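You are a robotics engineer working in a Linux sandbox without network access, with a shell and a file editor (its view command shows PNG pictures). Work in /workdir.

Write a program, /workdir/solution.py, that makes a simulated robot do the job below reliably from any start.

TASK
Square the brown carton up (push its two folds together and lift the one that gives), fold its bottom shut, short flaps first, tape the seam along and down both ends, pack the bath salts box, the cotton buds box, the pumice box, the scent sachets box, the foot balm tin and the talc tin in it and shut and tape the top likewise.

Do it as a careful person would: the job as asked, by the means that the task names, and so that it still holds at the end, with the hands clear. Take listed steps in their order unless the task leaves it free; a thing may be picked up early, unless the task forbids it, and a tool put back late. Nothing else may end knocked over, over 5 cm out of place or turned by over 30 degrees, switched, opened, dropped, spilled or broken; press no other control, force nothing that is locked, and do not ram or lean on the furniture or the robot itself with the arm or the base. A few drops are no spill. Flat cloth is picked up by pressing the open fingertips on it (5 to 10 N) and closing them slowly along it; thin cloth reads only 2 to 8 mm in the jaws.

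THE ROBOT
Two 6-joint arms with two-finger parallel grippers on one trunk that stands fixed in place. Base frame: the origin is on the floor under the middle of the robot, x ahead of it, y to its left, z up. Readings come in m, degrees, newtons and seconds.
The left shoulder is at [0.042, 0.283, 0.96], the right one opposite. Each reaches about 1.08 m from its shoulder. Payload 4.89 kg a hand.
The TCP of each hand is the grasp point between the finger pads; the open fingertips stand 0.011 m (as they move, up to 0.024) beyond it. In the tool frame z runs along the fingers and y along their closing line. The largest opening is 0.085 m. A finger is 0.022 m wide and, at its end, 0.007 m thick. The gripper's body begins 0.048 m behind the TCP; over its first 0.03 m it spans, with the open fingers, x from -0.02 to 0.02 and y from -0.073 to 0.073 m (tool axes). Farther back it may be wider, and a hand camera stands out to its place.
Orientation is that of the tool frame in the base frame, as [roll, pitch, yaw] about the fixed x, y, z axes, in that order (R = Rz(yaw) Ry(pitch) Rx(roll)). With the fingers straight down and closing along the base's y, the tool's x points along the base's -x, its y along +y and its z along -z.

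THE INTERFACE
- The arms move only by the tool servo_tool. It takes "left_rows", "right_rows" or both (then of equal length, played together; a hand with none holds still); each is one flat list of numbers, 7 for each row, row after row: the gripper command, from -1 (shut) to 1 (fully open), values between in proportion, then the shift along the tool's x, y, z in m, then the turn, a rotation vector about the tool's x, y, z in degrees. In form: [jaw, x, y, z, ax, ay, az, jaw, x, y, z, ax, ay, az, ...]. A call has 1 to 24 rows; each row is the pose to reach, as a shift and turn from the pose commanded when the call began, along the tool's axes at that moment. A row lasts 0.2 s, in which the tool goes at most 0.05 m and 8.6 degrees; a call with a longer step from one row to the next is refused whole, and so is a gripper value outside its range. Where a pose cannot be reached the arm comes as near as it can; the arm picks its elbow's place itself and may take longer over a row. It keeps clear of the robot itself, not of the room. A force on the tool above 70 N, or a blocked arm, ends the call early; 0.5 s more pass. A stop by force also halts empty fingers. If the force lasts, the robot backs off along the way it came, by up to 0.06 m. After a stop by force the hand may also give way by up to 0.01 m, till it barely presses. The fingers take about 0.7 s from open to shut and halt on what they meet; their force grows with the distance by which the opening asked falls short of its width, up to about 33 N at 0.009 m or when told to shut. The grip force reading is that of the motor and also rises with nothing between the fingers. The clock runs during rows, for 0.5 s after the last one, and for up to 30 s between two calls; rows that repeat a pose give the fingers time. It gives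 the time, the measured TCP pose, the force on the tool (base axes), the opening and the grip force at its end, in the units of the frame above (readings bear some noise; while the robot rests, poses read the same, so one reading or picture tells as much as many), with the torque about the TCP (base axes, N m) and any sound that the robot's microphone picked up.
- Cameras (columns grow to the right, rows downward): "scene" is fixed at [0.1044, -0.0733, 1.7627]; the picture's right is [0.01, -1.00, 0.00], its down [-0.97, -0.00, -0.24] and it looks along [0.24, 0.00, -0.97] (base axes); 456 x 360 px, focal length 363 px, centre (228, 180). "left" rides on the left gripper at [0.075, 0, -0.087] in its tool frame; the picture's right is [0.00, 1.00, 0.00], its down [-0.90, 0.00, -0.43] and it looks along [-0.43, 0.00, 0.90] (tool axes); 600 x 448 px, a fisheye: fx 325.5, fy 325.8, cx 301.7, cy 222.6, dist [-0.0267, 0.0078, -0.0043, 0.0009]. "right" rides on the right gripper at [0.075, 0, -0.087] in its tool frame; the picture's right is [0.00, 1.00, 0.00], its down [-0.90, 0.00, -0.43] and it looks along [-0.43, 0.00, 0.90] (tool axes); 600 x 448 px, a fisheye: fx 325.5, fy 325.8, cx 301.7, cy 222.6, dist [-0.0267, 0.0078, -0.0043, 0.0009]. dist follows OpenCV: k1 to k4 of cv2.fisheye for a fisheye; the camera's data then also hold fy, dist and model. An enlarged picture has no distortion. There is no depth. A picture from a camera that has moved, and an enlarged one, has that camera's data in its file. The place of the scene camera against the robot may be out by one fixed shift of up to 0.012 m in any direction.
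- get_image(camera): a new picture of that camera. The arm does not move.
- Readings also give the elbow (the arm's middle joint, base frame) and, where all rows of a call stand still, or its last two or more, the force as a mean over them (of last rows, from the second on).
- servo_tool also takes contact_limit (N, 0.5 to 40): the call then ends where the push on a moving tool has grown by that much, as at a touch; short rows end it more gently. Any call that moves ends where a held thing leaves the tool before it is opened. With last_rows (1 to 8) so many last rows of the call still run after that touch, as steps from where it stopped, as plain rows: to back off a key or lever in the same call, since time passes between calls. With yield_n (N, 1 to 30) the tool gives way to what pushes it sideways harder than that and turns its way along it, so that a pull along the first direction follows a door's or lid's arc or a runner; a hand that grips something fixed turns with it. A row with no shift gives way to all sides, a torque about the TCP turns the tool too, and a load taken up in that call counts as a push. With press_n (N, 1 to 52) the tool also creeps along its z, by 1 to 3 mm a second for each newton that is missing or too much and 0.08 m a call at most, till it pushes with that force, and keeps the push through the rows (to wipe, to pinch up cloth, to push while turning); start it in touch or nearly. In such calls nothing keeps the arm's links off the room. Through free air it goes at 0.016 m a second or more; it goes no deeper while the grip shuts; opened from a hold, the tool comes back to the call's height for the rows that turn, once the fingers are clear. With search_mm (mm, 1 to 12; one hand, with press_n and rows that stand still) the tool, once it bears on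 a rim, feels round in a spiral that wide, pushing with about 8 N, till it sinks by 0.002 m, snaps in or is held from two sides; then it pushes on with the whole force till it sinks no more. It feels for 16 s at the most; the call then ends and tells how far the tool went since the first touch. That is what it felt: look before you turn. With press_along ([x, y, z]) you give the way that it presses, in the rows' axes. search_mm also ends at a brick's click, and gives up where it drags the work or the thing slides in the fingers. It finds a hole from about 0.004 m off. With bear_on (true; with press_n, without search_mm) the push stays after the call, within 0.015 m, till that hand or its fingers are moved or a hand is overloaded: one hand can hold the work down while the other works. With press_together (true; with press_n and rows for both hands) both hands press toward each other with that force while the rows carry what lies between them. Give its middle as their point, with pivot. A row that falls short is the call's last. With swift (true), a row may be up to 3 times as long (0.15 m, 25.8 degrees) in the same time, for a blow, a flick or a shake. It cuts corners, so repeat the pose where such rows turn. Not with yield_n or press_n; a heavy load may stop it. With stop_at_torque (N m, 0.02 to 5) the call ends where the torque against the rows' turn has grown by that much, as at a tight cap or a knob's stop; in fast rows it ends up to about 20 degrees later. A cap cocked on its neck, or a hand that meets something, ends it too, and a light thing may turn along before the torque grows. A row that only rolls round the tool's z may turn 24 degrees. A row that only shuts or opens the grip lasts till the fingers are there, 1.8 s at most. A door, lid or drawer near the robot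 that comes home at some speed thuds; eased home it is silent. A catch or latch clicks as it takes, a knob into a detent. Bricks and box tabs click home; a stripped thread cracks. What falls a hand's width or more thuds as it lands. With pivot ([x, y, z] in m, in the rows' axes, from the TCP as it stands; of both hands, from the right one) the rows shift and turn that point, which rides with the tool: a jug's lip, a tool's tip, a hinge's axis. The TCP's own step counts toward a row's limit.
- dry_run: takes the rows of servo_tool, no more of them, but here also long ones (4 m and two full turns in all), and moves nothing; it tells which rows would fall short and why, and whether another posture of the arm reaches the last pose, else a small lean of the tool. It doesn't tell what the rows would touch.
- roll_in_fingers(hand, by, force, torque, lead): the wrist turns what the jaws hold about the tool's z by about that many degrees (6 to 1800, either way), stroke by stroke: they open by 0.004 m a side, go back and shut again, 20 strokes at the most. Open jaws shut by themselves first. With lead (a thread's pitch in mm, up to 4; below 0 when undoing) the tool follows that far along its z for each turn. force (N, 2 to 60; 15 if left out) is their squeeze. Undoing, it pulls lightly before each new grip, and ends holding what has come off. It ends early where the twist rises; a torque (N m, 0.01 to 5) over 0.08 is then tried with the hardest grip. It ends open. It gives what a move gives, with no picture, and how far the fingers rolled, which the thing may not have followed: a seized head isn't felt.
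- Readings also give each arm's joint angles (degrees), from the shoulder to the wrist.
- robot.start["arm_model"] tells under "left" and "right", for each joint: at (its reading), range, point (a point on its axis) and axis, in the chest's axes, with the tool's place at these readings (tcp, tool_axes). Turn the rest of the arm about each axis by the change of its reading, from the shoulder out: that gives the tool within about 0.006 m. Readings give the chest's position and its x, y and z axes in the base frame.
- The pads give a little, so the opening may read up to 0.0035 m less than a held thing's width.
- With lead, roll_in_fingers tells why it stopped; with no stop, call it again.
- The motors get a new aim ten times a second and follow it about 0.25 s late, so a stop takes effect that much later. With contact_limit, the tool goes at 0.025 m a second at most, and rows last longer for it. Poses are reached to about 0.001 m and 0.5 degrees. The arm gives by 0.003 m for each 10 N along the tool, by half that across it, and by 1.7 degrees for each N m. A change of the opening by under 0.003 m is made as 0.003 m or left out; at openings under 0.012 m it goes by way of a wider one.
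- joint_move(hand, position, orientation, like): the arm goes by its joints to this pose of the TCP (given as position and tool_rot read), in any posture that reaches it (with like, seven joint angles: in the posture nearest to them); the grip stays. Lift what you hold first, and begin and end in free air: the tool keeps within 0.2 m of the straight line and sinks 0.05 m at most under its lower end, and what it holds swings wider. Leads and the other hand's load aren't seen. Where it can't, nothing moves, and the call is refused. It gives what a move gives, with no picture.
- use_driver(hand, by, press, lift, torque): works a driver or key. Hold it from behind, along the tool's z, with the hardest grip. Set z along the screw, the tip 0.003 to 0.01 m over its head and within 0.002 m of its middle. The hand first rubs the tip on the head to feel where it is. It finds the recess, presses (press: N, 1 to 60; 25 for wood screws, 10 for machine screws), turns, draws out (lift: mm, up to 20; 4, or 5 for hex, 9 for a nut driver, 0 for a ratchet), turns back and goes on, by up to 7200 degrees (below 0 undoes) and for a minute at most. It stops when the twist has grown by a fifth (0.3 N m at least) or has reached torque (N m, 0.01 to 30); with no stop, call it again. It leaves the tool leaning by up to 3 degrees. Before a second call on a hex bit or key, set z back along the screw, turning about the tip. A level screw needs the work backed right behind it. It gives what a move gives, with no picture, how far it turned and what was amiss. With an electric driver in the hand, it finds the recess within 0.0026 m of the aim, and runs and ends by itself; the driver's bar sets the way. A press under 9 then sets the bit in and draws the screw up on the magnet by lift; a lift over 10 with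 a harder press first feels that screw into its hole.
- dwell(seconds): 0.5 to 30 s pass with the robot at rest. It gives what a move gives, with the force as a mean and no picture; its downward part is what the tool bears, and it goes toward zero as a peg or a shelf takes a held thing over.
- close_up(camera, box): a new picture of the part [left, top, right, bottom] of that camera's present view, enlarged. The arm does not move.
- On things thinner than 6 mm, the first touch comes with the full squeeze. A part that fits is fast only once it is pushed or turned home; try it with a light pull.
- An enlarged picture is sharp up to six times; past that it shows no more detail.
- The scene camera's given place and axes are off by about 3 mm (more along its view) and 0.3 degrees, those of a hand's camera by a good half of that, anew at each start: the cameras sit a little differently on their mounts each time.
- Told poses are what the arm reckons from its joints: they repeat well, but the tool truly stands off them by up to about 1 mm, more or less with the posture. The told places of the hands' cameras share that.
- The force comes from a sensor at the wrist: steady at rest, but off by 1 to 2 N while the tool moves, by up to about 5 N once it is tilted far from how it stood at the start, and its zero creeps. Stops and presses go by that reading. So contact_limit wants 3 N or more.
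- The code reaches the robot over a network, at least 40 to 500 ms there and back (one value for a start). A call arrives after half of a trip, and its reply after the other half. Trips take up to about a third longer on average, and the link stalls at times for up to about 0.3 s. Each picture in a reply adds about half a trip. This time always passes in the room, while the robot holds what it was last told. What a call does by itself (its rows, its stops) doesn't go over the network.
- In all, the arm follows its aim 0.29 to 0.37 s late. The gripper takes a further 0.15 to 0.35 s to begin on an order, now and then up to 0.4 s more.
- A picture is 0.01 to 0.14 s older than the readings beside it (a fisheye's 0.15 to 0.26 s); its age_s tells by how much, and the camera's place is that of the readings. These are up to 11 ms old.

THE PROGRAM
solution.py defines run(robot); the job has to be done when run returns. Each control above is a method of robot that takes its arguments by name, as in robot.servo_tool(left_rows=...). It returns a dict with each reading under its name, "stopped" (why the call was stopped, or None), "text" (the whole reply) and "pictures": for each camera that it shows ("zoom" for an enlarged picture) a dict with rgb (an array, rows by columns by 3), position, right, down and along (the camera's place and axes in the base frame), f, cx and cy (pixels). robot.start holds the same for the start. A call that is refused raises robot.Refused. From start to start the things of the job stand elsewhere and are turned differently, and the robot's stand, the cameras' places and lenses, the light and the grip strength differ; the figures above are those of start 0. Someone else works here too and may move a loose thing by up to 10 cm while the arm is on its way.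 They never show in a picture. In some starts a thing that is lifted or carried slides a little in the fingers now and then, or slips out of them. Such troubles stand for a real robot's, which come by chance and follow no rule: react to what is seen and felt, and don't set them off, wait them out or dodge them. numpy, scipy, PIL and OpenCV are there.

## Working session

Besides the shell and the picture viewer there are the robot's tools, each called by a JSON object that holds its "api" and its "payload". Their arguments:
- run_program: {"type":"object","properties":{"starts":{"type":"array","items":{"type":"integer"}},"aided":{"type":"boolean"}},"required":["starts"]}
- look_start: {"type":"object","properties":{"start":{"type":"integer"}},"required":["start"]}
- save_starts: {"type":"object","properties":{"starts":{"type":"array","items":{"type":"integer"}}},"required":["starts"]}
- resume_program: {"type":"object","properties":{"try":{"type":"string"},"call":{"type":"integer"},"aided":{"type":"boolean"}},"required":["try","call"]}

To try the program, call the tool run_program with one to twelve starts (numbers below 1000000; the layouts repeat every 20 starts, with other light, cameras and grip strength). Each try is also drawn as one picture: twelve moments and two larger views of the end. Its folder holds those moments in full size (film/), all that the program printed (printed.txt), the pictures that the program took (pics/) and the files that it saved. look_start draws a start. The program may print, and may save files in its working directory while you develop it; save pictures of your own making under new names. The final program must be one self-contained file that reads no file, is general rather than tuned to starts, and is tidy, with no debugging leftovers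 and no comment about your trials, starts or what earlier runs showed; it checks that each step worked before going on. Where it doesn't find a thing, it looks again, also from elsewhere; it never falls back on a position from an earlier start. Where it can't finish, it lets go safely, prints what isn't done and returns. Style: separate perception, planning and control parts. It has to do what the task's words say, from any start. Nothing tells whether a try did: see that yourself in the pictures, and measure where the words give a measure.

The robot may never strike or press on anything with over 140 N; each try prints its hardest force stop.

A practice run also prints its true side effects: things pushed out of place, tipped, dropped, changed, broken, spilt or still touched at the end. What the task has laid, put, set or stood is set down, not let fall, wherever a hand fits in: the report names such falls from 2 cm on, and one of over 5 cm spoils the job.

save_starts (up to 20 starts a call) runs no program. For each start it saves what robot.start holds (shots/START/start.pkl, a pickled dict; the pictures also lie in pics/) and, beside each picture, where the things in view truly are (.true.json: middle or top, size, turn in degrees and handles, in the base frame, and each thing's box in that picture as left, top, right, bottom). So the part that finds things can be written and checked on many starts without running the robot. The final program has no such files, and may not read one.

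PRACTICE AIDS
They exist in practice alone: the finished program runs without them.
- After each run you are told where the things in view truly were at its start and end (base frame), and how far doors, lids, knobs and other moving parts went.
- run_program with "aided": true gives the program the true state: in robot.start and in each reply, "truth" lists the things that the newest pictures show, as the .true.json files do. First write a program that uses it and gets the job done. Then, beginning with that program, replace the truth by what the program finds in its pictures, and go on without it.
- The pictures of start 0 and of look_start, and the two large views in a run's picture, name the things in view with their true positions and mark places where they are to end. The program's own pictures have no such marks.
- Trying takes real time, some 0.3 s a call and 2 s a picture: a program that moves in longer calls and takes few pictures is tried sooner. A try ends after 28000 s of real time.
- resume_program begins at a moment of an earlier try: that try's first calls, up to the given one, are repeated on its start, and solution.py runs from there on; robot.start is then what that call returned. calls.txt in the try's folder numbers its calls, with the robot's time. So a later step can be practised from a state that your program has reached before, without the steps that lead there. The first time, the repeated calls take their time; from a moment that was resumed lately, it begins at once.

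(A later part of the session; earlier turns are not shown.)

```bash
cd /workdir; cat src/s3_see.py
```

```text
# ======================================================================================
# Perception
# ======================================================================================

CHROMA = np.array([[1, 0], [-0.5, 0.866], [-0.5, -0.866]], np.float32)
COARSE = np.array([0.04, 0.025, 0.012])     # how far edges are sought, round by round
FINE = np.array([0.012, 0.006, 0.004, 0.004])
Found = namedtuple("Found", "thing support merit")    # support: the share of its outline that the pictures bear out
SURE, CERTAIN = 0.62, 0.78      # support from which a thing counts as found where it is sought, and where not


class View:
    """A picture with its camera. What the arms hide in it reads as NaN."""

    def __init__(self, picture, balls=np.zeros((0, 4))):
        self.origin = np.array(picture["position"], float)
        axes = np.column_stack([picture[axis] for axis in ("right", "down", "along")])
        self.axes = Rotation.from_matrix(axes).as_matrix()
        self.focal = np.array([picture["f"], picture.get("fy", picture["f"])])
        self.centre = np.array([picture["cx"], picture["cy"]]) - 0.5
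        self.warp = picture["dist"] if picture.get("model") == "fisheye" else None
        self.rgb = cv2.GaussianBlur(np.float32(picture["rgb"]), (0, 0), 0.7)
        self.tint, self.grey, self.cache = np.zeros(2, np.float32), 130.0, {}
        hidden = np.uint8(self.rgb.max(-1) < 12) | self.cover(self.rims(balls))
        self.rgb[cv2.dilate(hidden, np.ones((5, 5), np.uint8)) > 0] = np.nan

    def project(self, points):
        local = (points - self.origin) @ self.axes
        if self.warp is None:
            return self.centre + self.focal * local[..., :2] / np.maximum(local[..., 2:], 0.01)
        aside = np.linalg.norm(local[..., :2], axis=-1, keepdims=True) + 1e-9
        angle = np.minimum(np.arctan2(aside, local[..., 2:]), 1.9)
        angle = angle * (1 + sum(k * angle ** (2 * power + 2) for power, k in enumerate(self.warp)))
        return self.centre + self.focal * angle * local[..., :2] / aside

    def rims(self, balls):
        """The outlines of those balls that lie before the camera, as rings of directions."""
        away = balls[:, :3] - self.origin
        distance = np.linalg.norm(away, axis=-1)
        before = (distance > balls[:, 3] + 0.01) & (away @ self.axes[:, 2] > 0.1 * distance)
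        ahead, spread = unit(away[before])[:, None], (balls[:, 3] / distance)[before, None, None]
        first, angles = unit(np.cross(ahead, (0.3, 0.9, 0.1))), np.arange(0, 360, 30)[:, None]
        ring = first * cos(angles) + np.cross(ahead, first) * sin(angles)
        return self.origin + ahead * np.sqrt(1 - spread ** 2) + ring * spread

    def cover(self, polygons):
        mask = np.zeros(self.rgb.shape[:2], np.uint8)
        for polygon in np.int32(np.clip(self.project(polygons), -3000, 3000) * 16):
            cv2.fillPoly(mask, [polygon], 1, shift=4)
        return mask

    def without(self, faces):
        """A copy that leaves out the parts of the picture that show some known faces."""
        view = copy(self)
        hidden = cv2.dilate(self.cover(outline(faces).reshape(len(faces), -1, 3)), np.ones((7, 7), np.uint8))
        view.rgb, view.cache = np.where(hidden[..., None], np.float32(np.nan), self.rgb), {}
        return view

    def balance(self, board, cast, leeway):
        """Take the grey board as the measure of the light's strength and colour, which is near to some cast."""
        colours = self.colours(apply(board, grid(BOARD_HALF - 0.01, 0.015))).reshape(-1, 3)
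        colours = colours[np.linalg.norm(np.nan_to_num(chroma(colours) - cast, nan=1), axis=-1) < leeway]
        self.tint, self.cache = np.float32(cast), {}
        if len(colours) > 30:
            self.tint, self.grey = np.median(chroma(colours), 0), np.median(colours)

    def colours(self, points):
        return sample(self.rgb, self.project(points))

    def likeness(self, colour):
        """An image of how much each pixel is of a colour, from 0 to 1; gloss may turn it white."""
        if colour not in self.cache:
            if colour.hue is None:
                value = 1.6 - self.rgb.mean(-1) / 140
            else:
                toward_hue = np.float32(turned(Z, colour.hue)[:2, :2])
                along, off = np.moveaxis((chroma(self.rgb) - self.tint) @ toward_hue, -1, 0)
                value = (along - np.abs(off) * colour.strict) / colour.depth
            if colour.glossy:
                white = np.clip((self.rgb.min(-1) - self.grey - 25) / max(215 - self.grey, 40), 0, 1)
                value = np.maximum(value, 0) + white
            self.cache[colour] = np.float32(np.clip(value, 0, 1))
        return self.cache[colour]

    def edges(self, points, colour, reach):
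        """Seek the thing's edge across the outline of a model, given as points round each face.

        Gives which points were used, their normals in metres for each pixel, and the gaps (NaN: no edge).
        """
        pixels = self.project(points)
        normals = unit(np.gradient(pixels, axis=2)[..., ::-1] * (1, -1) + 1e-9).reshape(-1, 2)
        pixels, mask = pixels.reshape(-1, 2), np.float32(self.cover(points.reshape(len(points), -1, 3)))
        sides = sample(mask, pixels - 2.5 * normals) - sample(mask, pixels + 2.5 * normals)
        image = self.likeness(colour)
        used = np.flatnonzero((np.abs(np.nan_to_num(sides)) > 0.9) & np.isfinite(sample(image, pixels)))
        if not len(used):
            return used, np.zeros((0, 2)), np.zeros(0)
        normals = normals[used] * np.sign(sides[used])[:, None]
        scale = np.linalg.norm(points.reshape(-1, 3)[used] - self.origin, axis=-1)[:, None] / self.focal[0]
        shares = np.linspace(-1, 1, 41)
        places = pixels[used, None] + (shares * reach / scale)[..., None] * normals[:, None]
        width = (np.maximum(1.5, reach / scale / 20) * normals)[:, None]
        drops = np.max([np.nan_to_num(sample(each, places - width) - sample(each, places + width))
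                        for each in (image, self.likeness(colour._replace(glossy=False)))], 0)
        best = np.argmax(drops * (1 - 0.4 * np.abs(shares)), -1)
        strong = drops[np.arange(len(used)), best] > 0.2
        return used, normals * scale, np.where(strong, shares[best] * reach, np.nan)


def chroma(rgb):
    return rgb @ CHROMA / (rgb.sum(-1, keepdims=True) + 12)


def sample(image, pixels):
    """An image's values at some places; NaN outside of it."""
    places = np.float32(pixels).reshape(-1, pixels.shape[-2], 2)
    values = cv2.remap(image, places, None, cv2.INTER_LINEAR, borderValue=(np.nan,) * 3)
    return values.reshape(pixels.shape[:-1] + image.shape[2:])


def grid(half, step):
    """Points on a level rectangle round the origin."""
    xs, ys = np.meshgrid(*(np.arange(-reach, reach + 1e-6, step) for reach in half), indexing="ij")
    return np.stack([xs, ys, 0 * xs], -1)


def fit(views, faces_at, values, colour, reaches):
    """Move a model onto the edges in some pictures. Its values are x, y and any number of angles."""
    values = np.array(values, float)
    steps = np.diag([0.001, 0.001] + [0.5] * (len(values) - 2))
    for reach in reaches:
        points = outline(faces_at(values))
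        nudged = np.array([outline(faces_at(values + step)).reshape(-1, 3) for step in steps])
        lengths = np.linalg.norm(np.gradient(points, axis=2), axis=-1).ravel()
        parts = []
        for view in views:
            used, normals, gaps = view.edges(points, colour, reach)
            motion = view.project(nudged[:, used]) - view.project(points.reshape(-1, 3)[used])
            parts.append(np.column_stack([lengths[used], gaps, (motion * normals).sum(-1).T]))
        parts = np.concatenate(parts)
        in_view, parts = parts[:, 0].sum(), parts[np.isfinite(parts[:, 1])]
        weights, gaps, slopes = parts[:, 0], parts[:, 1], parts[:, 2:]
        change, left = np.zeros(len(values)), 0 * gaps
        for _ in range(4):
            weighted = slopes * (weights / (1 + (4 * left / reach) ** 2))[:, None]
            change = np.linalg.solve(weighted.T @ slopes + 2e-9 * np.eye(len(values)), weighted.T @ gaps)
            left = gaps - slopes @ change
        values += change @ steps
    met = weights[np.abs(left) < 0.0018 + 0.3 * reach].sum()
    return Found(values, met / (in_view + 0.03), met - (in_view - met) / 2)


def best_of(first, *others, lead=0.0):
    """The find with the most merit; the first is given a lead."""
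    return max([first._replace(merit=first.merit + lead), *others], key=lambda found: found.merit)


def best_fit(views, faces_at, starts, colour):
    """Fit roughly from each of the starts, then finely from the best of them."""
    if len(starts) > 1:
        reaches = np.minimum(COARSE, np.linalg.norm(np.ptp(faces_at(starts[0]), axis=(0, 1))) / 6)
        rough = [fit(views, faces_at, start, colour, reaches) for start in starts]
        starts = [found.thing for found in sorted(rough, key=lambda found: -found.merit)[:4]]
    return best_of(*(fit(views, faces_at, start, colour, FINE) for start in starts))


def find_rigid(views, faces, colour, frames):
    """Find a rigid thing, beginning at some likely frames in which it rests alike."""
    rest = np.linalg.inv(placed(*frames[0][:2, 3], 0, yaw_of(frames[0]))) @ frames[0]

    def frame_at(values):
        return placed(values[0], values[1], 0, values[2]) @ rest

    starts = [(*frame[:2, 3], yaw_of(frame @ np.linalg.inv(rest))) for frame in frames]
    found = best_fit(views, lambda values: apply(frame_at(values), faces), starts, colour)
    return found._replace(thing=frame_at(found.thing))


def densest(views, colour, area, half, size, count=1):
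    """The places in a level area where the pictures show most of a colour over a patch of some size."""
    points = apply(area, grid(half, size / 12))
    seen = np.array([sample(view.likeness(colour._replace(glossy=False)), view.project(points)) for view in views])
    steepness = np.isfinite(seen) * np.array([unit(view.origin - points)[..., 2] ** 4 for view in views])
    share = np.nansum(seen * steepness, 0) / (steepness.sum(0) + 0.1)
    share, places = cv2.blur(np.float32(share), (12, 12), borderType=cv2.BORDER_CONSTANT), []
    for _ in range(count):
        places.append(points[np.unravel_index(np.argmax(share), share.shape)])
        share[np.linalg.norm(points - places[-1], axis=-1) < size / 2] = 0
    return places


def around(frame, alongs=(0,), acrosses=(0,), yaws=(0,)):
    """A frame, shifted and turned in all combinations."""
    return [frame @ placed(x, y, 0, yaw) for x, y, yaw in product(alongs, acrosses, yaws)]


def search_flat(views, area, half):
    """The flat carton in a level area, not yet knowing which fold gives."""
    place, = densest(views, BROWN, area, half, 0.22)
    return find_rigid(views, FLAT_FACES, BROWN, around(pose(place), (-0.04, 0.04), (-0.04, 0.04), range(0, 180, 30)))


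def giving_fold_ahead(views, flat):
    """Turn the flat carton's frame so that the slots between the upper flaps lie at its +x."""
    def darkness(x):
        points = [[(x + shift, side * y, 3 * CARD) for y in np.linspace(0.062, 0.118, 12)]
                  for shift in np.linspace(-0.012, 0.012, 25) for side in (1, -1)]
        lines = np.array([np.nan_to_num(view.colours(apply(flat, points)).mean(-1), nan=np.inf) for view in views])
        lines = np.median(lines, -1).reshape(len(views), -1, 2)
        usual = np.median(lines, 1)
        return np.sum(1 - lines.min(1)[np.isfinite(usual)] / usual[np.isfinite(usual)])

    slot = HALF_LENGTH - HALF_WIDTH
    return flat if darkness(slot) >= darkness(-slot) else flat @ turned(Z, 180)


def find_board(views, flat):
    """The dark board under the flat carton."""
    guess = flat @ turned(Z, 90 if flat[0, 1] > 0 else -90)
    likely = around(guess, (-0.05, 0, 0.05), np.arange(-0.18, 0.19, 0.06), (-12, 0, 12))
    return find_rigid(views, BOARD_FACES, DARK, likely)


def search_resting(views, board, name, rest):
    """The gun or a good in one of its resting poses, on the board or on the table just beside it."""
    faces, colour = rigid_faces(name, rest), RIGID[name].colour
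    if name == GUN:
        marks, yaws = [(HANDLE, 0.04, 3)] + [(GUN_ROLL + 0.026 * Z, 0.055, 1)] * int(upright(rest)), range(0, 360, 20)
    else:
        marks = [(GOODS[name].size[2] * Z, GOODS[name].size[1], 4)]
        yaws = range(0, 180 if upright(rest) else 360, 180 if upright(rest) and GOODS[name].round else 30)
    frames, half = [], BOARD_HALF + (0.09 if name == GUN else 0.04)
    for point, size, count in marks:
        mark = apply(rest, [point])[0]
        places = densest(views, colour, board @ pose((0.025, 0, mark[2])), half, size, count)
        frames += [placed(*place, yaw) @ pose(-mark) @ rest for place in places for yaw in yaws]
    found = find_rigid(views, faces, colour, frames)
    if (np.abs(np.linalg.inv(board) @ found.thing)[:2, 3] < BOARD_HALF + 0.012).all():
        return found
    return find_rigid(views, faces, colour, [pose((TABLE_Z - BOARD_Z) * Z) @ found.thing])


def search(views, board, name, fallen=False):
    """A rigid thing, wherever it lies; with fallen, in any of its resting poses."""
    if name == FLAT:
        return search_flat(views, board, BOARD_HALF)
    proper, *rests = RIGID[name].rests
    found = search_resting(views, board, name, proper)
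    others = [search_resting(views, board, name, rest) for rest in rests if fallen and found.support < CERTAIN]
    return max([found] + others, key=lambda each: each.merit * (1.15 if each is found else 1))


class Gauge:
    """Tells from the left hand's pictures of its handle how the held gun has slid since the first of them."""

    PLACES = np.array([-0.045, -0.06, -0.075, -0.09])      # where the handle's width is read, from the grip
    TOP = GUN_GRIP + 0.013 * Z     # below the rounding of its edges

    def __init__(self, view, gun):
        self.gun = np.linalg.inv(pose(view.origin, view.axes)) @ gun
        self.first = self.readings(view, 0.025, 0.02)

    def colours(self, view, points):
        return np.moveaxis(view.colours(apply(pose(view.origin, view.axes) @ self.gun, self.TOP + points)), -1, 0)

    def border(self, view, start, across, steps, inside, weights=1.0):
        """How far from start a measure of colour drops most."""
        lines = start + steps[:, None] * across + np.linspace(-0.007, 0.007, 15)[:, None, None] * np.cross(Z, across)
        signal = inside(*self.colours(view, lines))
        drop = np.maximum(np.nan_to_num(signal[:, :-16] - signal[:, 16:]), 0).mean(0) * weights
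        return np.average(steps[8:-8], weights=np.maximum(drop, 1e-3) ** 6)

    def readings(self, view, likely, spread):
        """Where the handle seems to end, and how near to the camera it seems at some places."""
        along, across = np.arange(0.008, 0.04, 0.00005), np.arange(0.006, 0.016, 0.00005)
        end = self.border(view, 0 * X, X, along, lambda r, g, b: 0.8 * np.log(b + 6) - np.log(g + 6),
                          1 / (1 + ((along[8:-8] - likely) / spread) ** 2))
        widths = [sum(self.border(view, x * X, side, across, lambda r, g, b: np.maximum(r - 1.15 * g, 0))
                      for side in (Y, -Y)) for x in self.PLACES]
        return np.append(end, np.log(widths) * (np.linalg.inv(self.gun)[2, 3] - 0.008))

    def slide(self, view):
        """The likeliest slide and turn of the gun between the pads."""
        strip = np.arange(-0.02, -0.09, -0.001)[:, None] * X + np.outer((-0.005, 0, 0.005), Y)[:, None]
        red, green, _ = self.colours(view, strip)
        gone = 0.001 * (red < 1.3 * green + 3).all(0).sum()
        if gone > 0.008:
            return pose((0.02 + gone) * X)
        change = self.readings(view, self.first[0], 0.007) - self.first
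        effects = np.vstack([(1, 1.3, 0.03), [(0, 1, place) for place in self.PLACES], np.eye(3)])
        spreads = np.array([0.001] + [0.002] * len(self.PLACES) + [max(0.0015, abs(change[0]) - 0.003), 0.0015, 0.08])
        along, rise, slope = np.linalg.lstsq(effects / spreads[:, None], np.append(change, (0, 0, 0)) / spreads,
                                             rcond=None)[0]
        slope *= slope ** 2 / (slope ** 2 + 0.04 ** 2)      # a slight turn is mostly a trick of the light
        return pose(GUN_GRIP + (along, 0, rise)) @ turned(Y, -np.degrees(slope)) @ pose(-GUN_GRIP)


def tape_seen(views, carton):
    """The shares of the seam and of the upper parts of both end walls that are of a deeper brown than both sides."""
    def shows(view, point, normal):
        line = apply(carton.mouth(), point + across * Y)
        depths = np.median((chroma(view.colours(line)) @ turned(Z, BROWN.hue)[:2, 0]).reshape(3, -1), 1)
        facing = unit(view.origin - line[0]) @ carton.mouth()[:3, :3] @ normal
        return facing > 0.25 and depths[1] > depths[::2].max() + 0.06

    across = np.add.outer((-0.047, 0, 0.047), (-0.009, -0.005, 0.005, 0.009)).reshape(-1, 1)
    parts = [(np.linspace((-0.1, 0, CARD), (0.1, 0, CARD), 11), Z)]
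    parts += [(end * (HALF_LENGTH + CARD) - np.outer(np.linspace(0.012, 0.036, 5), Z), end) for end in (X, -X)]
    return [np.mean([any(shows(view, point, normal) for view in views) for point in points])
            for points, normal in parts]


def find_carton(views, carton, wide=False):
    """The opened carton near where it is thought to be; its skew is sought while no flap holds it."""
    count = 3 if any(carton.top + carton.bottom) else 4

    def carton_at(values):
        return Carton(*values, *carton[count:])

    shifts = product((-0.1, -0.05, 0, 0.05, 0.1), (-0.1, -0.05, 0, 0.05, 0.1), (-15, 15)) if wide else [(0, 0, 0)] * 2
    starts = [np.add(carton[:count], (*shift, 0)[:count]) for shift in shifts]
    found = best_fit(views, lambda values: carton_at(values).faces(), starts, BROWN)
    return found._replace(thing=carton_at(found.thing))
```

```bash
cd /workdir; cat src/s5_moves.py
```

```text
# ======================================================================================
# Planning: the hand poses of each step, in the frame of the thing worked on
# ======================================================================================

Key = namedtuple("Key", "tool opening")

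# One way to do a step. phases is a list of lists of rows; a row gives a Key for one hand or both.
# bends tells for each hand which way its wrist is bent, load what the left hand holds.
Option = namedtuple("Option", "phases bends style load", defaults=(None, None))
UNBENT = {"left": 1, "right": 1}


def fingertips(point, back, camera_side, opening):
    """The hand with the middle of its fingertips at point, its wrist toward back."""
    z = -unit(back)
    x = unit(camera_side - z * (camera_side @ z))
    return Key(pose(point - z * finger_length(opening), np.column_stack([x, np.cross(z, x), z])), opening)


def leaning(out, angle):
    """The upright leant toward a level direction, and that direction dipped by as much."""
    return Z * cos(angle) + out * sin(angle), out * cos(angle) - Z * sin(angle)


def moved(key, shift=0 * Z, opening=None):
    return Key(pose(shift) @ key.tool, key.opening if opening is None else opening)


def raised(row, height):
    return {hand: moved(key, height * Z) for hand, key in row.items()}


def within(frame, rows):
    return [{hand: Key(frame @ key.tool, key.opening) for hand, key in row.items()} for row in rows]


# ---- The flat carton

CREASE = np.array([HALF_WIDTH - HALF_LENGTH, 0, CARD])      # between the two lower panels

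# The angles of the long and the short lower panel to the board, and the squeeze on each fold.
# The creases spring back, so the carton is bent well past square.
SQUARING = stages((0, 2, 0, 0.0035), (4, 10, 0, 0.003), (6, 22, 0, 0.001), (4, 30, 5, 0.001), (5, 33, 20, 0.001),
                  (7, 35, 40, 0.001), (4, 38, 52, 0.001), (6, 42, 68, 0.001), (6, 45, 85, 0.001), (2, 46, 89, 0.001))
LOWERING = stages((0, 46, 89, 0.001), (7, 38, 70, 0.001), (9, 20, 70, 0.001), (7, 6, 72, 0.001), (2, 3, 66, 0))
# A half-opened carton gives too easily to be lifted by its fold, so it stays on the board.
RIGHTING, RELAXING = stages((0, 0.3, 15, 0.002), (14, 0.3, 86, 0.002)), stages((0, 0.3, 86, 0.002), (4, 0.3, 66, 0))


def squaring_option(hands, opened=0):
    """The first hand takes the fold that gives: ready, beside, push, lift, lower, leave.

    opened is the angle at which the short panels already stand.
    """
    def row(long_angle, short_angle, squeeze):
        short_angle = max(short_angle, opened)
        giving = CREASE + 2 * HALF_LENGTH * (X * cos(long_angle) + Z * sin(long_angle))
        other = CREASE + 2 * HALF_WIDTH * (Z * sin(short_angle) - X * cos(short_angle))
        outward = unit(giving - other) * (CARD * sin((long_angle + short_angle) / 2) - squeeze)
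        keys = []
        for fold, end, angle, below in ((giving + outward, X, short_angle, 0.0025),
                                        (other - outward, -X, long_angle, 0.0015 + 0.01 * sin(opened))):
            back, out = leaning(end, max(0.0, angle - 70))
            keys.append(fingertips(fold + 0.011 * out - below * back, back, out, 0.051))
        return dict(zip(hands, keys))

    lift, lower = (SQUARING, LOWERING) if opened < 15 else (RIGHTING, RELAXING)
    touching, lowered = row(0.3, 0, 0), row(*lower[-1])
    beside = {hand: moved(touching[hand], 0.011 * end) for hand, end in zip(hands, (X, -X))}
    leave = [{hand: moved(lowered[hand], (out, 0, up)) for hand, (out, up) in zip(hands, shifts)}
             for shifts in (((0.015, 0), (-0.04, 0)), ((0.015, 0.06), (-0.06, 0.01)), ((0.015, 0.15), (-0.06, 0.06)))]
    return Option([[raised(beside, 0.06)], [beside], [row(0.3, 0, SQUARING[0][2])],
                   [row(*values) for values in lift], [row(*values) for values in lower], leave], UNBENT)


def shoving_option(hand, opened):
    """A hand pushes a half-opened carton away from what lies at the fold that gives: ready, beside, push, leave."""
    wall = CREASE + 2 * HALF_LENGTH * X + HALF_WIDTH * (Z * sin(opened) - X * cos(opened))
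    key = fingertips(wall + (0.011 + CARD) * X, Z, X, 0.051)
    way = (0.01, 0.09), (0.01, 0), (-0.055, 0), (-0.045, 0.09)
    return Option([[{hand: moved(key, (x, 0, z))}] for x, z in way], {hand: 1})


# ---- Carrying and turning the carton

def carrying(start, end, share, lift=0.0):
    """The carton's frame on its way between two resting places, which may lie a quarter roll apart."""
    first, last, roll = start.frame(), end.frame(), end.roll - start.roll
    frame = blend(first, last, share)
    if roll:
        frame[2, 3] = BOARD_Z + start.height() * cos(90 * share) + end.height() * sin(90 * share)
    return pose(lift * Z) @ frame @ turned(X, roll * share)


Clasp = namedtuple("Clasp", "roll lean camera bend")


def clasp(hand, style, gap):
    """A hand's fingertips on the middle of its end wall, in the carton's frame."""
    out = -SIDE[hand] * X
    back, under = (turned(X, style.roll)[:3, :3] @ way for way in leaning(out, style.lean))
    return fingertips(out * (HALF_LENGTH + CARD + gap) + 0.011 * under, back, style.camera * under, 0.055)


def clasp_option(styles, roll=0):
    """In the frame of a carton that has been rolled since it was clasped: ready, beside, in touch."""
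    def row(gap):
        return within(turned(X, roll), [{hand: clasp(hand, style, gap) for hand, style in styles.items()}])[0]

    bends = {hand: style.bend for hand, style in styles.items()}
    return Option([[raised(row(0.035), 0.05)], [row(0.03)], [row(0)]], bends, styles)


def carry_option(start, end, styles, squeeze=0.0025, count=2):
    """In the base frame: ready, beside, clasp, carry in a number of rows, set down, let go, leave."""
    def at(share, lift=0.0):
        keys = {hand: clasp(hand, style, -squeeze) for hand, style in styles.items()}
        return within(carrying(start, end, share, lift), [keys])

    first, last = clasp_option(styles), clasp_option(styles, end.roll - start.roll)
    carry = [at(share, 0.006)[0] for share in np.linspace(0, 1, count + 1)]
    return first._replace(phases=[within(start.frame(), phase) for phase in first.phases[:2]] + [at(0), carry, at(1)]
                          + [within(end.frame(), phase) for phase in last.phases[1::-1]])


def clasp_styles(carton, roll, hand):
    """The ways in which a hand can clasp the carton, clear of its flaps, to roll it by some angle."""
    walls = carried(np.linalg.inv(carton.frame()), surface(carton.faces()))
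    styles = [Clasp(tilt - roll / 2, lean, camera, bend) for bend in (1, -1) for tilt in (0, -15, 15, -30, 30, -45, 45)
              for lean, camera in ((38, 1), (48, -1), (28, 1), (55, 1), (65, -1))]
    return [style for style in styles
            if ball_gap(carried(clasp(hand, style, 0).tool, hand_balls(0.055)[PALM]), walls) > 0.006]


# ---- The flaps. These poses are given in the carton's mouth frame.

def flap_axes(out, angle):
    """The direction from a flap's crease to its edge, and that of its outer face."""
    return leaning(out, -angle)


def short_flaps_option(skew, deepest):
    """Both hands square the carton by its short flaps and fold them: ready, beside, fold, leave."""
    def row(angle, gap=0.0, turn=0.0):
        keys = {}
        for hand in HANDS:
            end = -SIDE[hand] * X
            out = turned(Z, turn)[:3, :3] @ end
            (along, normal), (back, side) = flap_axes(out, angle), leaning(out, 25)
            off = CARD / 2 + gap + 0.011 * abs(side @ normal)
            point = end * HALF_LENGTH - SHORT_DROP * Z + 0.062 * along + normal * off
            keys[hand] = fingertips(point, back, side, 0.0595)
        return keys

    fold = [row(*values) for values in stages((0, 0, 0.01, skew), (2, 0, 0, skew), (3, 3, 0, skew), (4, 6, 0, 0),
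                                              (round(deepest / 5), deepest, 0, 0))]
    leave = [row(angle) for angle in np.arange(deepest, 55, -10)] + [raised(row(55, 0.01), 0.06)]
    return Option([[raised(row(0, 0.025, skew), 0.05)], [row(0, 0.025, skew)], fold, leave], UNBENT)


def long_flaps_option(pincher, first, keep_camera, push_camera, bend):
    """One hand keeps the short flaps down while the other folds a long flap by its end; the first
    then pushes the second long flap and presses both: ready, keep, pinch, fold, cross over, push,
    let go, press, leave. Its fingers barely span the short flaps, so they catch one after the other.
    """
    keeper, end = OTHER[pincher], -SIDE[pincher] * X

    def keep(height, shift=0.0, lean=0):
        point = -0.022 * first * Y + height * Z - shift * end
        return {keeper: fingertips(point, leaning(-end, lean)[0], keep_camera * Y, MOST_OPEN)}

    def pinch(angle, away=0.0, opening=0.0):
        along, normal = flap_axes(first * Y, angle)
        back = along * cos(60) + end * sin(60)
        centre = first * HALF_WIDTH * Y + normal * CARD / 2 + 0.061 * along + 0.103 * end + away * back
        return {pincher: fingertips(centre - finger_length(opening) * back, back, end, opening)}

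    def push(angle, gap=0.0, up=0.0):
        along, normal = flap_axes(-first * Y, angle)
        point = -first * (HALF_WIDTH - 0.02) * Y + 0.055 * along + normal * (CARD + gap) + up * Z - 0.01 * end
        return {keeper: fingertips(point, Z, push_camera * X, 0.04)}

    above, over = keep(0.1)[keeper], push(0, 0.015, 0.045)[keeper]
    cross = [{keeper: Key(blend(above.tool, over.tool, share), over.opening)} for share in (0.5, 1)]
    return Option([
        [{**keep(0.1, 0.007, 16), **pinch(0, 0.07, 0.04)}],
        [{**keep(0.06, 0.007, 16), **pinch(0, 0, 0.04)}, keep(0.028, 0.007, 16), keep(0.026, -0.006, 16),
         keep(0.012, -0.004), keep(-0.007)],
        [pinch(0)],
        [pinch(angle) for angle in range(5, 71, 5)],
        [keep(0.1)] + cross + [push(0, 0.015)],
        [push(0, 0.007)] + [push(angle) for angle in range(0, 71, 5)],
        [pinch(70, 0, 0.013)] * 3 + [pinch(70, 0.07, 0.013)],
        [push(angle) for angle in (75, 80, 85, 88, 90)],
        [push(90, 0, 0.08)]], {pincher: bend, keeper: 1}, (pincher, keeper))


LONG_FLAPS_OPTIONS = [long_flaps_option(*style) for style in product(HANDS, *[(1, -1)] * 4)]


# ---- The tape. Strokes run from the right hand's end to the left hand's; these poses are given in
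# the mouth frame turned round, so that x runs with the stroke.

STROKE = turned(Z, 180)
STROKE_BEND, GUN_TIP = -1, 65
WALL_AT, TOP_AT = HALF_LENGTH + CARD + ROLLER_RADIUS, CARD + ROLLER_RADIUS    # the roller's middle in touch
LEG, WALL_TOP, TOP_START, HAND_OVER, TOP_END = 0.056, -0.014, -0.099, -0.055, 0.107
START_SLOPE, TOP_SLOPE, LATE_SLOPE, END_SLOPE = 48, 63, 75, 159
GIVE_ALONG, GIVE_ACROSS = 0.0003, 0.002    # m/N at the roller, along and across its line to the grip
GUN_BALLS = np.array([(x, GUN_GRIP[1], 0, 0.017) for x in np.linspace(-0.14, -0.04, 5)]
                     + [(*(GUN_ROLL + 0.028 * (X * cos(a) + Y * sin(a))), 0.032) for a in range(0, 360, 60)]
                     + [(0.1, -0.03, 0, 0.03), (0.128, -0.04, 0, 0.029)])

# The roller's way: along, height, slope. Round a corner it goes clear, as it would catch in the creases.
FIRST_WALL = [(-WALL_AT, height, START_SLOPE) for height in (-LEG - 0.003, 0.005 - LEG, -0.028, -0.005)]
FIRST_CORNER = stages((0, -WALL_AT - 0.004, -0.003, START_SLOPE), (2, -WALL_AT - 0.003, 0.012, 54),
                      (2, 0.005 - WALL_AT, 0.021, 60), (2, TOP_START, TOP_AT + 0.007, TOP_SLOPE))
EARLY_SEAM = stages((0, TOP_START, TOP_AT, TOP_SLOPE), (2, HAND_OVER, TOP_AT, TOP_SLOPE))
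LATE_SEAM = stages((0, HAND_OVER, TOP_AT, TOP_SLOPE), (6, 0.092, TOP_AT, 74), (1, TOP_END, TOP_AT, LATE_SLOPE))
SECOND_CORNER = stages((0, 0.109, TOP_AT + 0.004, 78), (4, 0.121, TOP_AT + 0.002, 105),
                       (4, WALL_AT + 0.006, 0.005, 130), (4, WALL_AT + 0.006, WALL_TOP, END_SLOPE))
SECOND_WALL = stages((0, WALL_AT, WALL_TOP, END_SLOPE), (2, WALL_AT, -LEG, END_SLOPE))
TEARING = stages((0, WALL_AT + 0.005, -LEG, END_SLOPE), (4, WALL_AT + 0.03, -LEG, 135), (5, WALL_AT + 0.08, 0.03, 125))


def gun_in_hand(lean):
    """The gun's frame in the axes of a hand that took its handle, leaning toward the handle's end."""
    back, side = leaning(-X, lean)
    return np.linalg.inv(fingertips(GUN_GRIP - finger_length(0) * back, back, side, 0).tool)


def gun_hand_spaces(frame):
    """Where the hand goes to take the gun, and to tip it over if it stands on edge."""
    over = [] if upright(frame) else [placed(*apply(frame, [HANDLE])[0], yaw_of(frame)) @ pose(0.1 * Z)]
    return [Box(middle, np.array([0.085, 0.072, 0.13])) for middle in [frame @ pose(GUN_GRIP + (-0.03, 0, 0.1))] + over]


def gun_options(in_hand, frame):
    """For a gun that rests in a frame, given in that frame: ready, at the handle, tipped, lifted.

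    The pads cannot hold the gun level by its handle, so it is tipped on its rim before it leaves the board.
    """
    def row(opening, height=0.0, share=0.0, yaw=0, back=0.0):
        tipped = placed(*(GUN_GRIP - share * back * X), share * yaw) @ turned(X, -share * GUN_TIP) @ pose(-GUN_GRIP)
        height += max(0.0, -GUN_LEVEL - apply(tipped, [GUN_RIM])[0, 2])
        return {"left": Key(pose(height * Z) @ tipped @ np.linalg.inv(in_hand), opening)}

    if upright(frame):
        ways = ((0, 0), (25, 0), (25, 0.06), (50, 0), (50, 0.06), (25, 0.11), (50, 0.09), (70, 0.06), (50, 0.15),
                (-40, 0), (100, 0), (-80, 0))
        ends = [[[row(0.0, 0.0, share, *way) for share in np.linspace(0, 1, 16)], [row(0.0, 0.07, 1, *way)]]
                for way in ways]
    else:
        ends = [[[row(0.0)], [{"left": moved(row(0.0)["left"], 0.07 * frame[2, :3])}]]]
    return [Option([[row(0.055, 0.07)], [row(0.055)], *end], {"left": bend}, None, carried(in_hand, GUN_BALLS))
            for bend in (1, -1) for end in ends]


def gun_axes(slope):
    """slope is the angle by which the gun points below the direction of the stroke."""
    return np.column_stack([X * cos(slope) - Z * sin(slope), -X * sin(slope) - Z * cos(slope), Y])


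def rolling(in_hand, along, height, slope, push=0 * Z):
    """The left hand with the gun's roller at a place on the seam's plane, pushing with a force."""
    gun = pose(X * along + Z * height, gun_axes(slope)) @ pose(-GUN_ROLLER)
    return {"left": Key(pose(gun_give(slope) @ push) @ gun @ np.linalg.inv(in_hand), 0.0)}


def gun_give(slope):
    """How far the hand must go past the touch for each newton of push."""
    lever = gun_axes(slope) @ unit(GUN_ROLLER - GUN_GRIP)
    return GIVE_ACROSS * np.eye(3) + (GIVE_ALONG - GIVE_ACROSS) * np.outer(lever, lever)


def holding(along, across, heading, lean, camera, opening):
    """The right hand with the lowest edges of its fingertips on the shut flaps."""
    back, side = leaning(X * cos(heading) + Y * sin(heading), lean)
    return fingertips(np.array([along, across, CARD]) - 0.011 * side, back, camera * side, opening)


def taping_parts(in_hand):
    """Options for the gun's whole way, for the hand that holds both flaps down at first, and for
    the hand that holds the carton from beside the tape once that keeps them shut.
    """
    def gun(*places):
        return [rolling(in_hand, *place) for place in places]

    def helped(keys, rows):
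        clear = [key for key in keys if box_gap(carried(key.tool, hand_balls(key.opening)[PALM]), [shut]) > 0.008]
        return [Option([[{**rows[0], "right": moved(key, 0.07 * Z)}], [{"right": moved(key, -0.007 * Z)}]]
                       + [[row] for row in rows[1:]], {"left": STROKE_BEND, "right": bend}, key, load)
                for key in clear for bend in (1, -1)]

    load = carried(in_hand, GUN_BALLS)
    shut = Box(pose(-0.1 * Z), np.array([HALF_LENGTH + CARD, HALF_WIDTH + CARD, 0.1 + CARD]))
    before = gun((-WALL_AT - 0.03, -LEG, START_SLOPE), *FIRST_CORNER[::2], EARLY_SEAM[-1])
    after = before[-1:] + gun(LATE_SEAM[3], *SECOND_CORNER[::4], TEARING[0], TEARING[-1])
    holders = [holding(along + 0.04 * sin(heading), 0, heading, lean, camera, 0.082) for heading, along, lean, camera
               in product((0, -25, -45, -126), (0.06, 0.096), (0, 20, 35, 45), (1, -1))]
    braces = [holding(along, -0.067, heading, lean, camera, 0.013)
              for along, heading, lean, camera in product((-0.04, 0.03), (-60, -90, -120), (35, 50, 65), (1, -1))]
    return ([Option([[row] for row in before + after], {"left": STROKE_BEND}, None, load)],
            helped(holders, before), helped(braces, after))


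# ---- The goods

HOVER = 0.01        # from this height a thing is set down by touch
Slot = namedtuple("Slot", "side place entry level")


def good_balls(name):
    length, width, height = GOODS[name].size
    return np.array([(x * (length - height) / 2, y * (width - height) / 2, height / 2, 0.7 * height)
                     for x in (1, -1) for y in (1, -1)])


def good_grip(name, lean, camera):
    """A hand round a good's width, in the good's frame."""
    _, width, height = GOODS[name].size
    back, side = leaning(X, lean)
    return fingertips((height - 0.022 + 0.007 * abs(sin(lean))) * Z, back, camera * side, width)


def pick_option(hand, grip, yaw, spare):
    """In the good's frame, with the fingers wider than it by spare: ready, round it, lifted."""
    key = Key(turned(Z, yaw) @ grip.tool, grip.opening + spare)
    return Option([[{hand: moved(key, height * Z)}] for height in (0.07, 0, 0.07)], {hand: 1}, grip)


def slot(name, packed):
    """Where a good goes after those packed so far.

    The first two stacks stand against the end walls, and the way in keeps off these.
    """
    order = list(dict.fromkeys(GOODS[each].stack for each in (*packed, name)))
    lengths = [max(good.size[0] for good in GOODS.values() if good.stack == stack) for stack in order]
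    index = order.index(GOODS[name].stack)
    side = (-1, 1, 0)[index]
    place = side * (HALF_LENGTH - lengths[index] / 2) if side else (lengths[0] - lengths[1]) / 2
    level = sum(GOODS[each].size[2] for each in packed if GOODS[each].stack == GOODS[name].stack)
    return Slot(side, place, place - side * (0.015 if len(order) < 3 else 0.006), CARD - HALF_HEIGHT + level)


def place_options(name, hand, packed):
    """In the carton's frame: ready, low, over its place, leave."""
    walls = [Box(pose(side * (half + 0.05) * axis + FLAP / 2 * Z), (0.15, 0.15, HALF_HEIGHT + FLAP / 2) - 0.1 * axis)
             for side in (1, -1) for half, axis in ((HALF_LENGTH - 0.002, X), (HALF_WIDTH, Y))]
    _, place, entry, level = slot(name, packed)
    low, top = level + HOVER, HALF_HEIGHT + FLAP + 0.03
    options = []
    for lean, camera in product(range(-36, 37, 12), (1, -1)):
        grip = good_grip(name, lean, camera)
        keys = [moved(grip, (x, 0, z)) for x, z in ((entry, top), (entry, low), (place, low), (place, top))]
        way = np.linspace(keys[3].tool, moved(keys[2], -HOVER * Z).tool, 6)
        if box_gap(carried(way, hand_balls(0.055)), walls).min() > 0.004:
            options.append(Option([[{hand: key}] for key in keys], {hand: 1}, grip))
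    return options


# ---- Sliding things, and setting right those that have fallen

def drag_options(name, shift):
    """In the frame of the flat carton or of the gun, a hand pressed on it slides it: ready, touch, slide, leave."""
    point, options = CREASE + 2 * CARD * Z if name == FLAT else GUN_HUB, []
    for hand, lean, way in product(HANDS, (0, 30), (X, -X, Y, -Y)):
        back, side = leaning(way, lean)
        start = fingertips(point + 0.011 * sin(lean) * Z, back, side, 0.051)
        keys = moved(start, 0.04 * Z), start, moved(start, shift), moved(start, shift + 0.04 * Z)
        options.append(Option([[{hand: key}] for key in keys], {hand: 1}))
    return options


def tipping(name, frame, angle):
    """The move, in the base frame, that tips a thing which stands on its side over the edge of its underside."""
    way = -frame[:3, 2]
    edge = (frame[:3, 3] + way * RIGID[name].rests[0][2, 3]) * (X + Y) + BOARD_Z * Z
    return pose(edge) @ turned(np.cross(Z, way), angle) @ pose(-edge)


def tipping_options(name, frame, hand, shift=0 * Z):
    """In the base frame, a hand pinches such a thing, slides it, and tips it past its balance:
    ready, round it, pinch, slide and tip, let go, leave.
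    """
    width = 2 * HANDLE_HALF[2] if name == GUN else GOODS[name].size[2]
    point = apply(frame, [HANDLE])[0] - 0.008 * Z if name == GUN else apply(frame, [width / 2 * Z])[0]
    options, head = [], [Box(frame @ box.frame, box.half) for box in rigid_boxes(name, pose())[1:]]
    for bend, lean, camera in product((1, -1), (0, 25, -25), (1, -1)):
        back, side = leaning(np.cross(Z, frame[:3, 2]), lean)
        pinch = fingertips(point, back, camera * side, 0.0 if name == GUN else width - 0.004)
        wide = moved(pinch, opening=width + 0.025)
        tip = [Key(pose(shift) @ tipping(name, frame, angle) @ pinch.tool, pinch.opening) for angle in range(0, 49, 6)]
        loose = moved(tip[-1], opening=width + 0.012)
        phases = [moved(wide, 0.08 * back)], [wide], [pinch], tip, [loose], [moved(loose, -0.07 * loose.tool[:3, 2])]
        if box_gap(carried(wide.tool, hand_balls(wide.opening)), head) > 0:
            options.append(Option([[{hand: key} for key in phase] for phase in phases], {hand: bend}))
    return options
```

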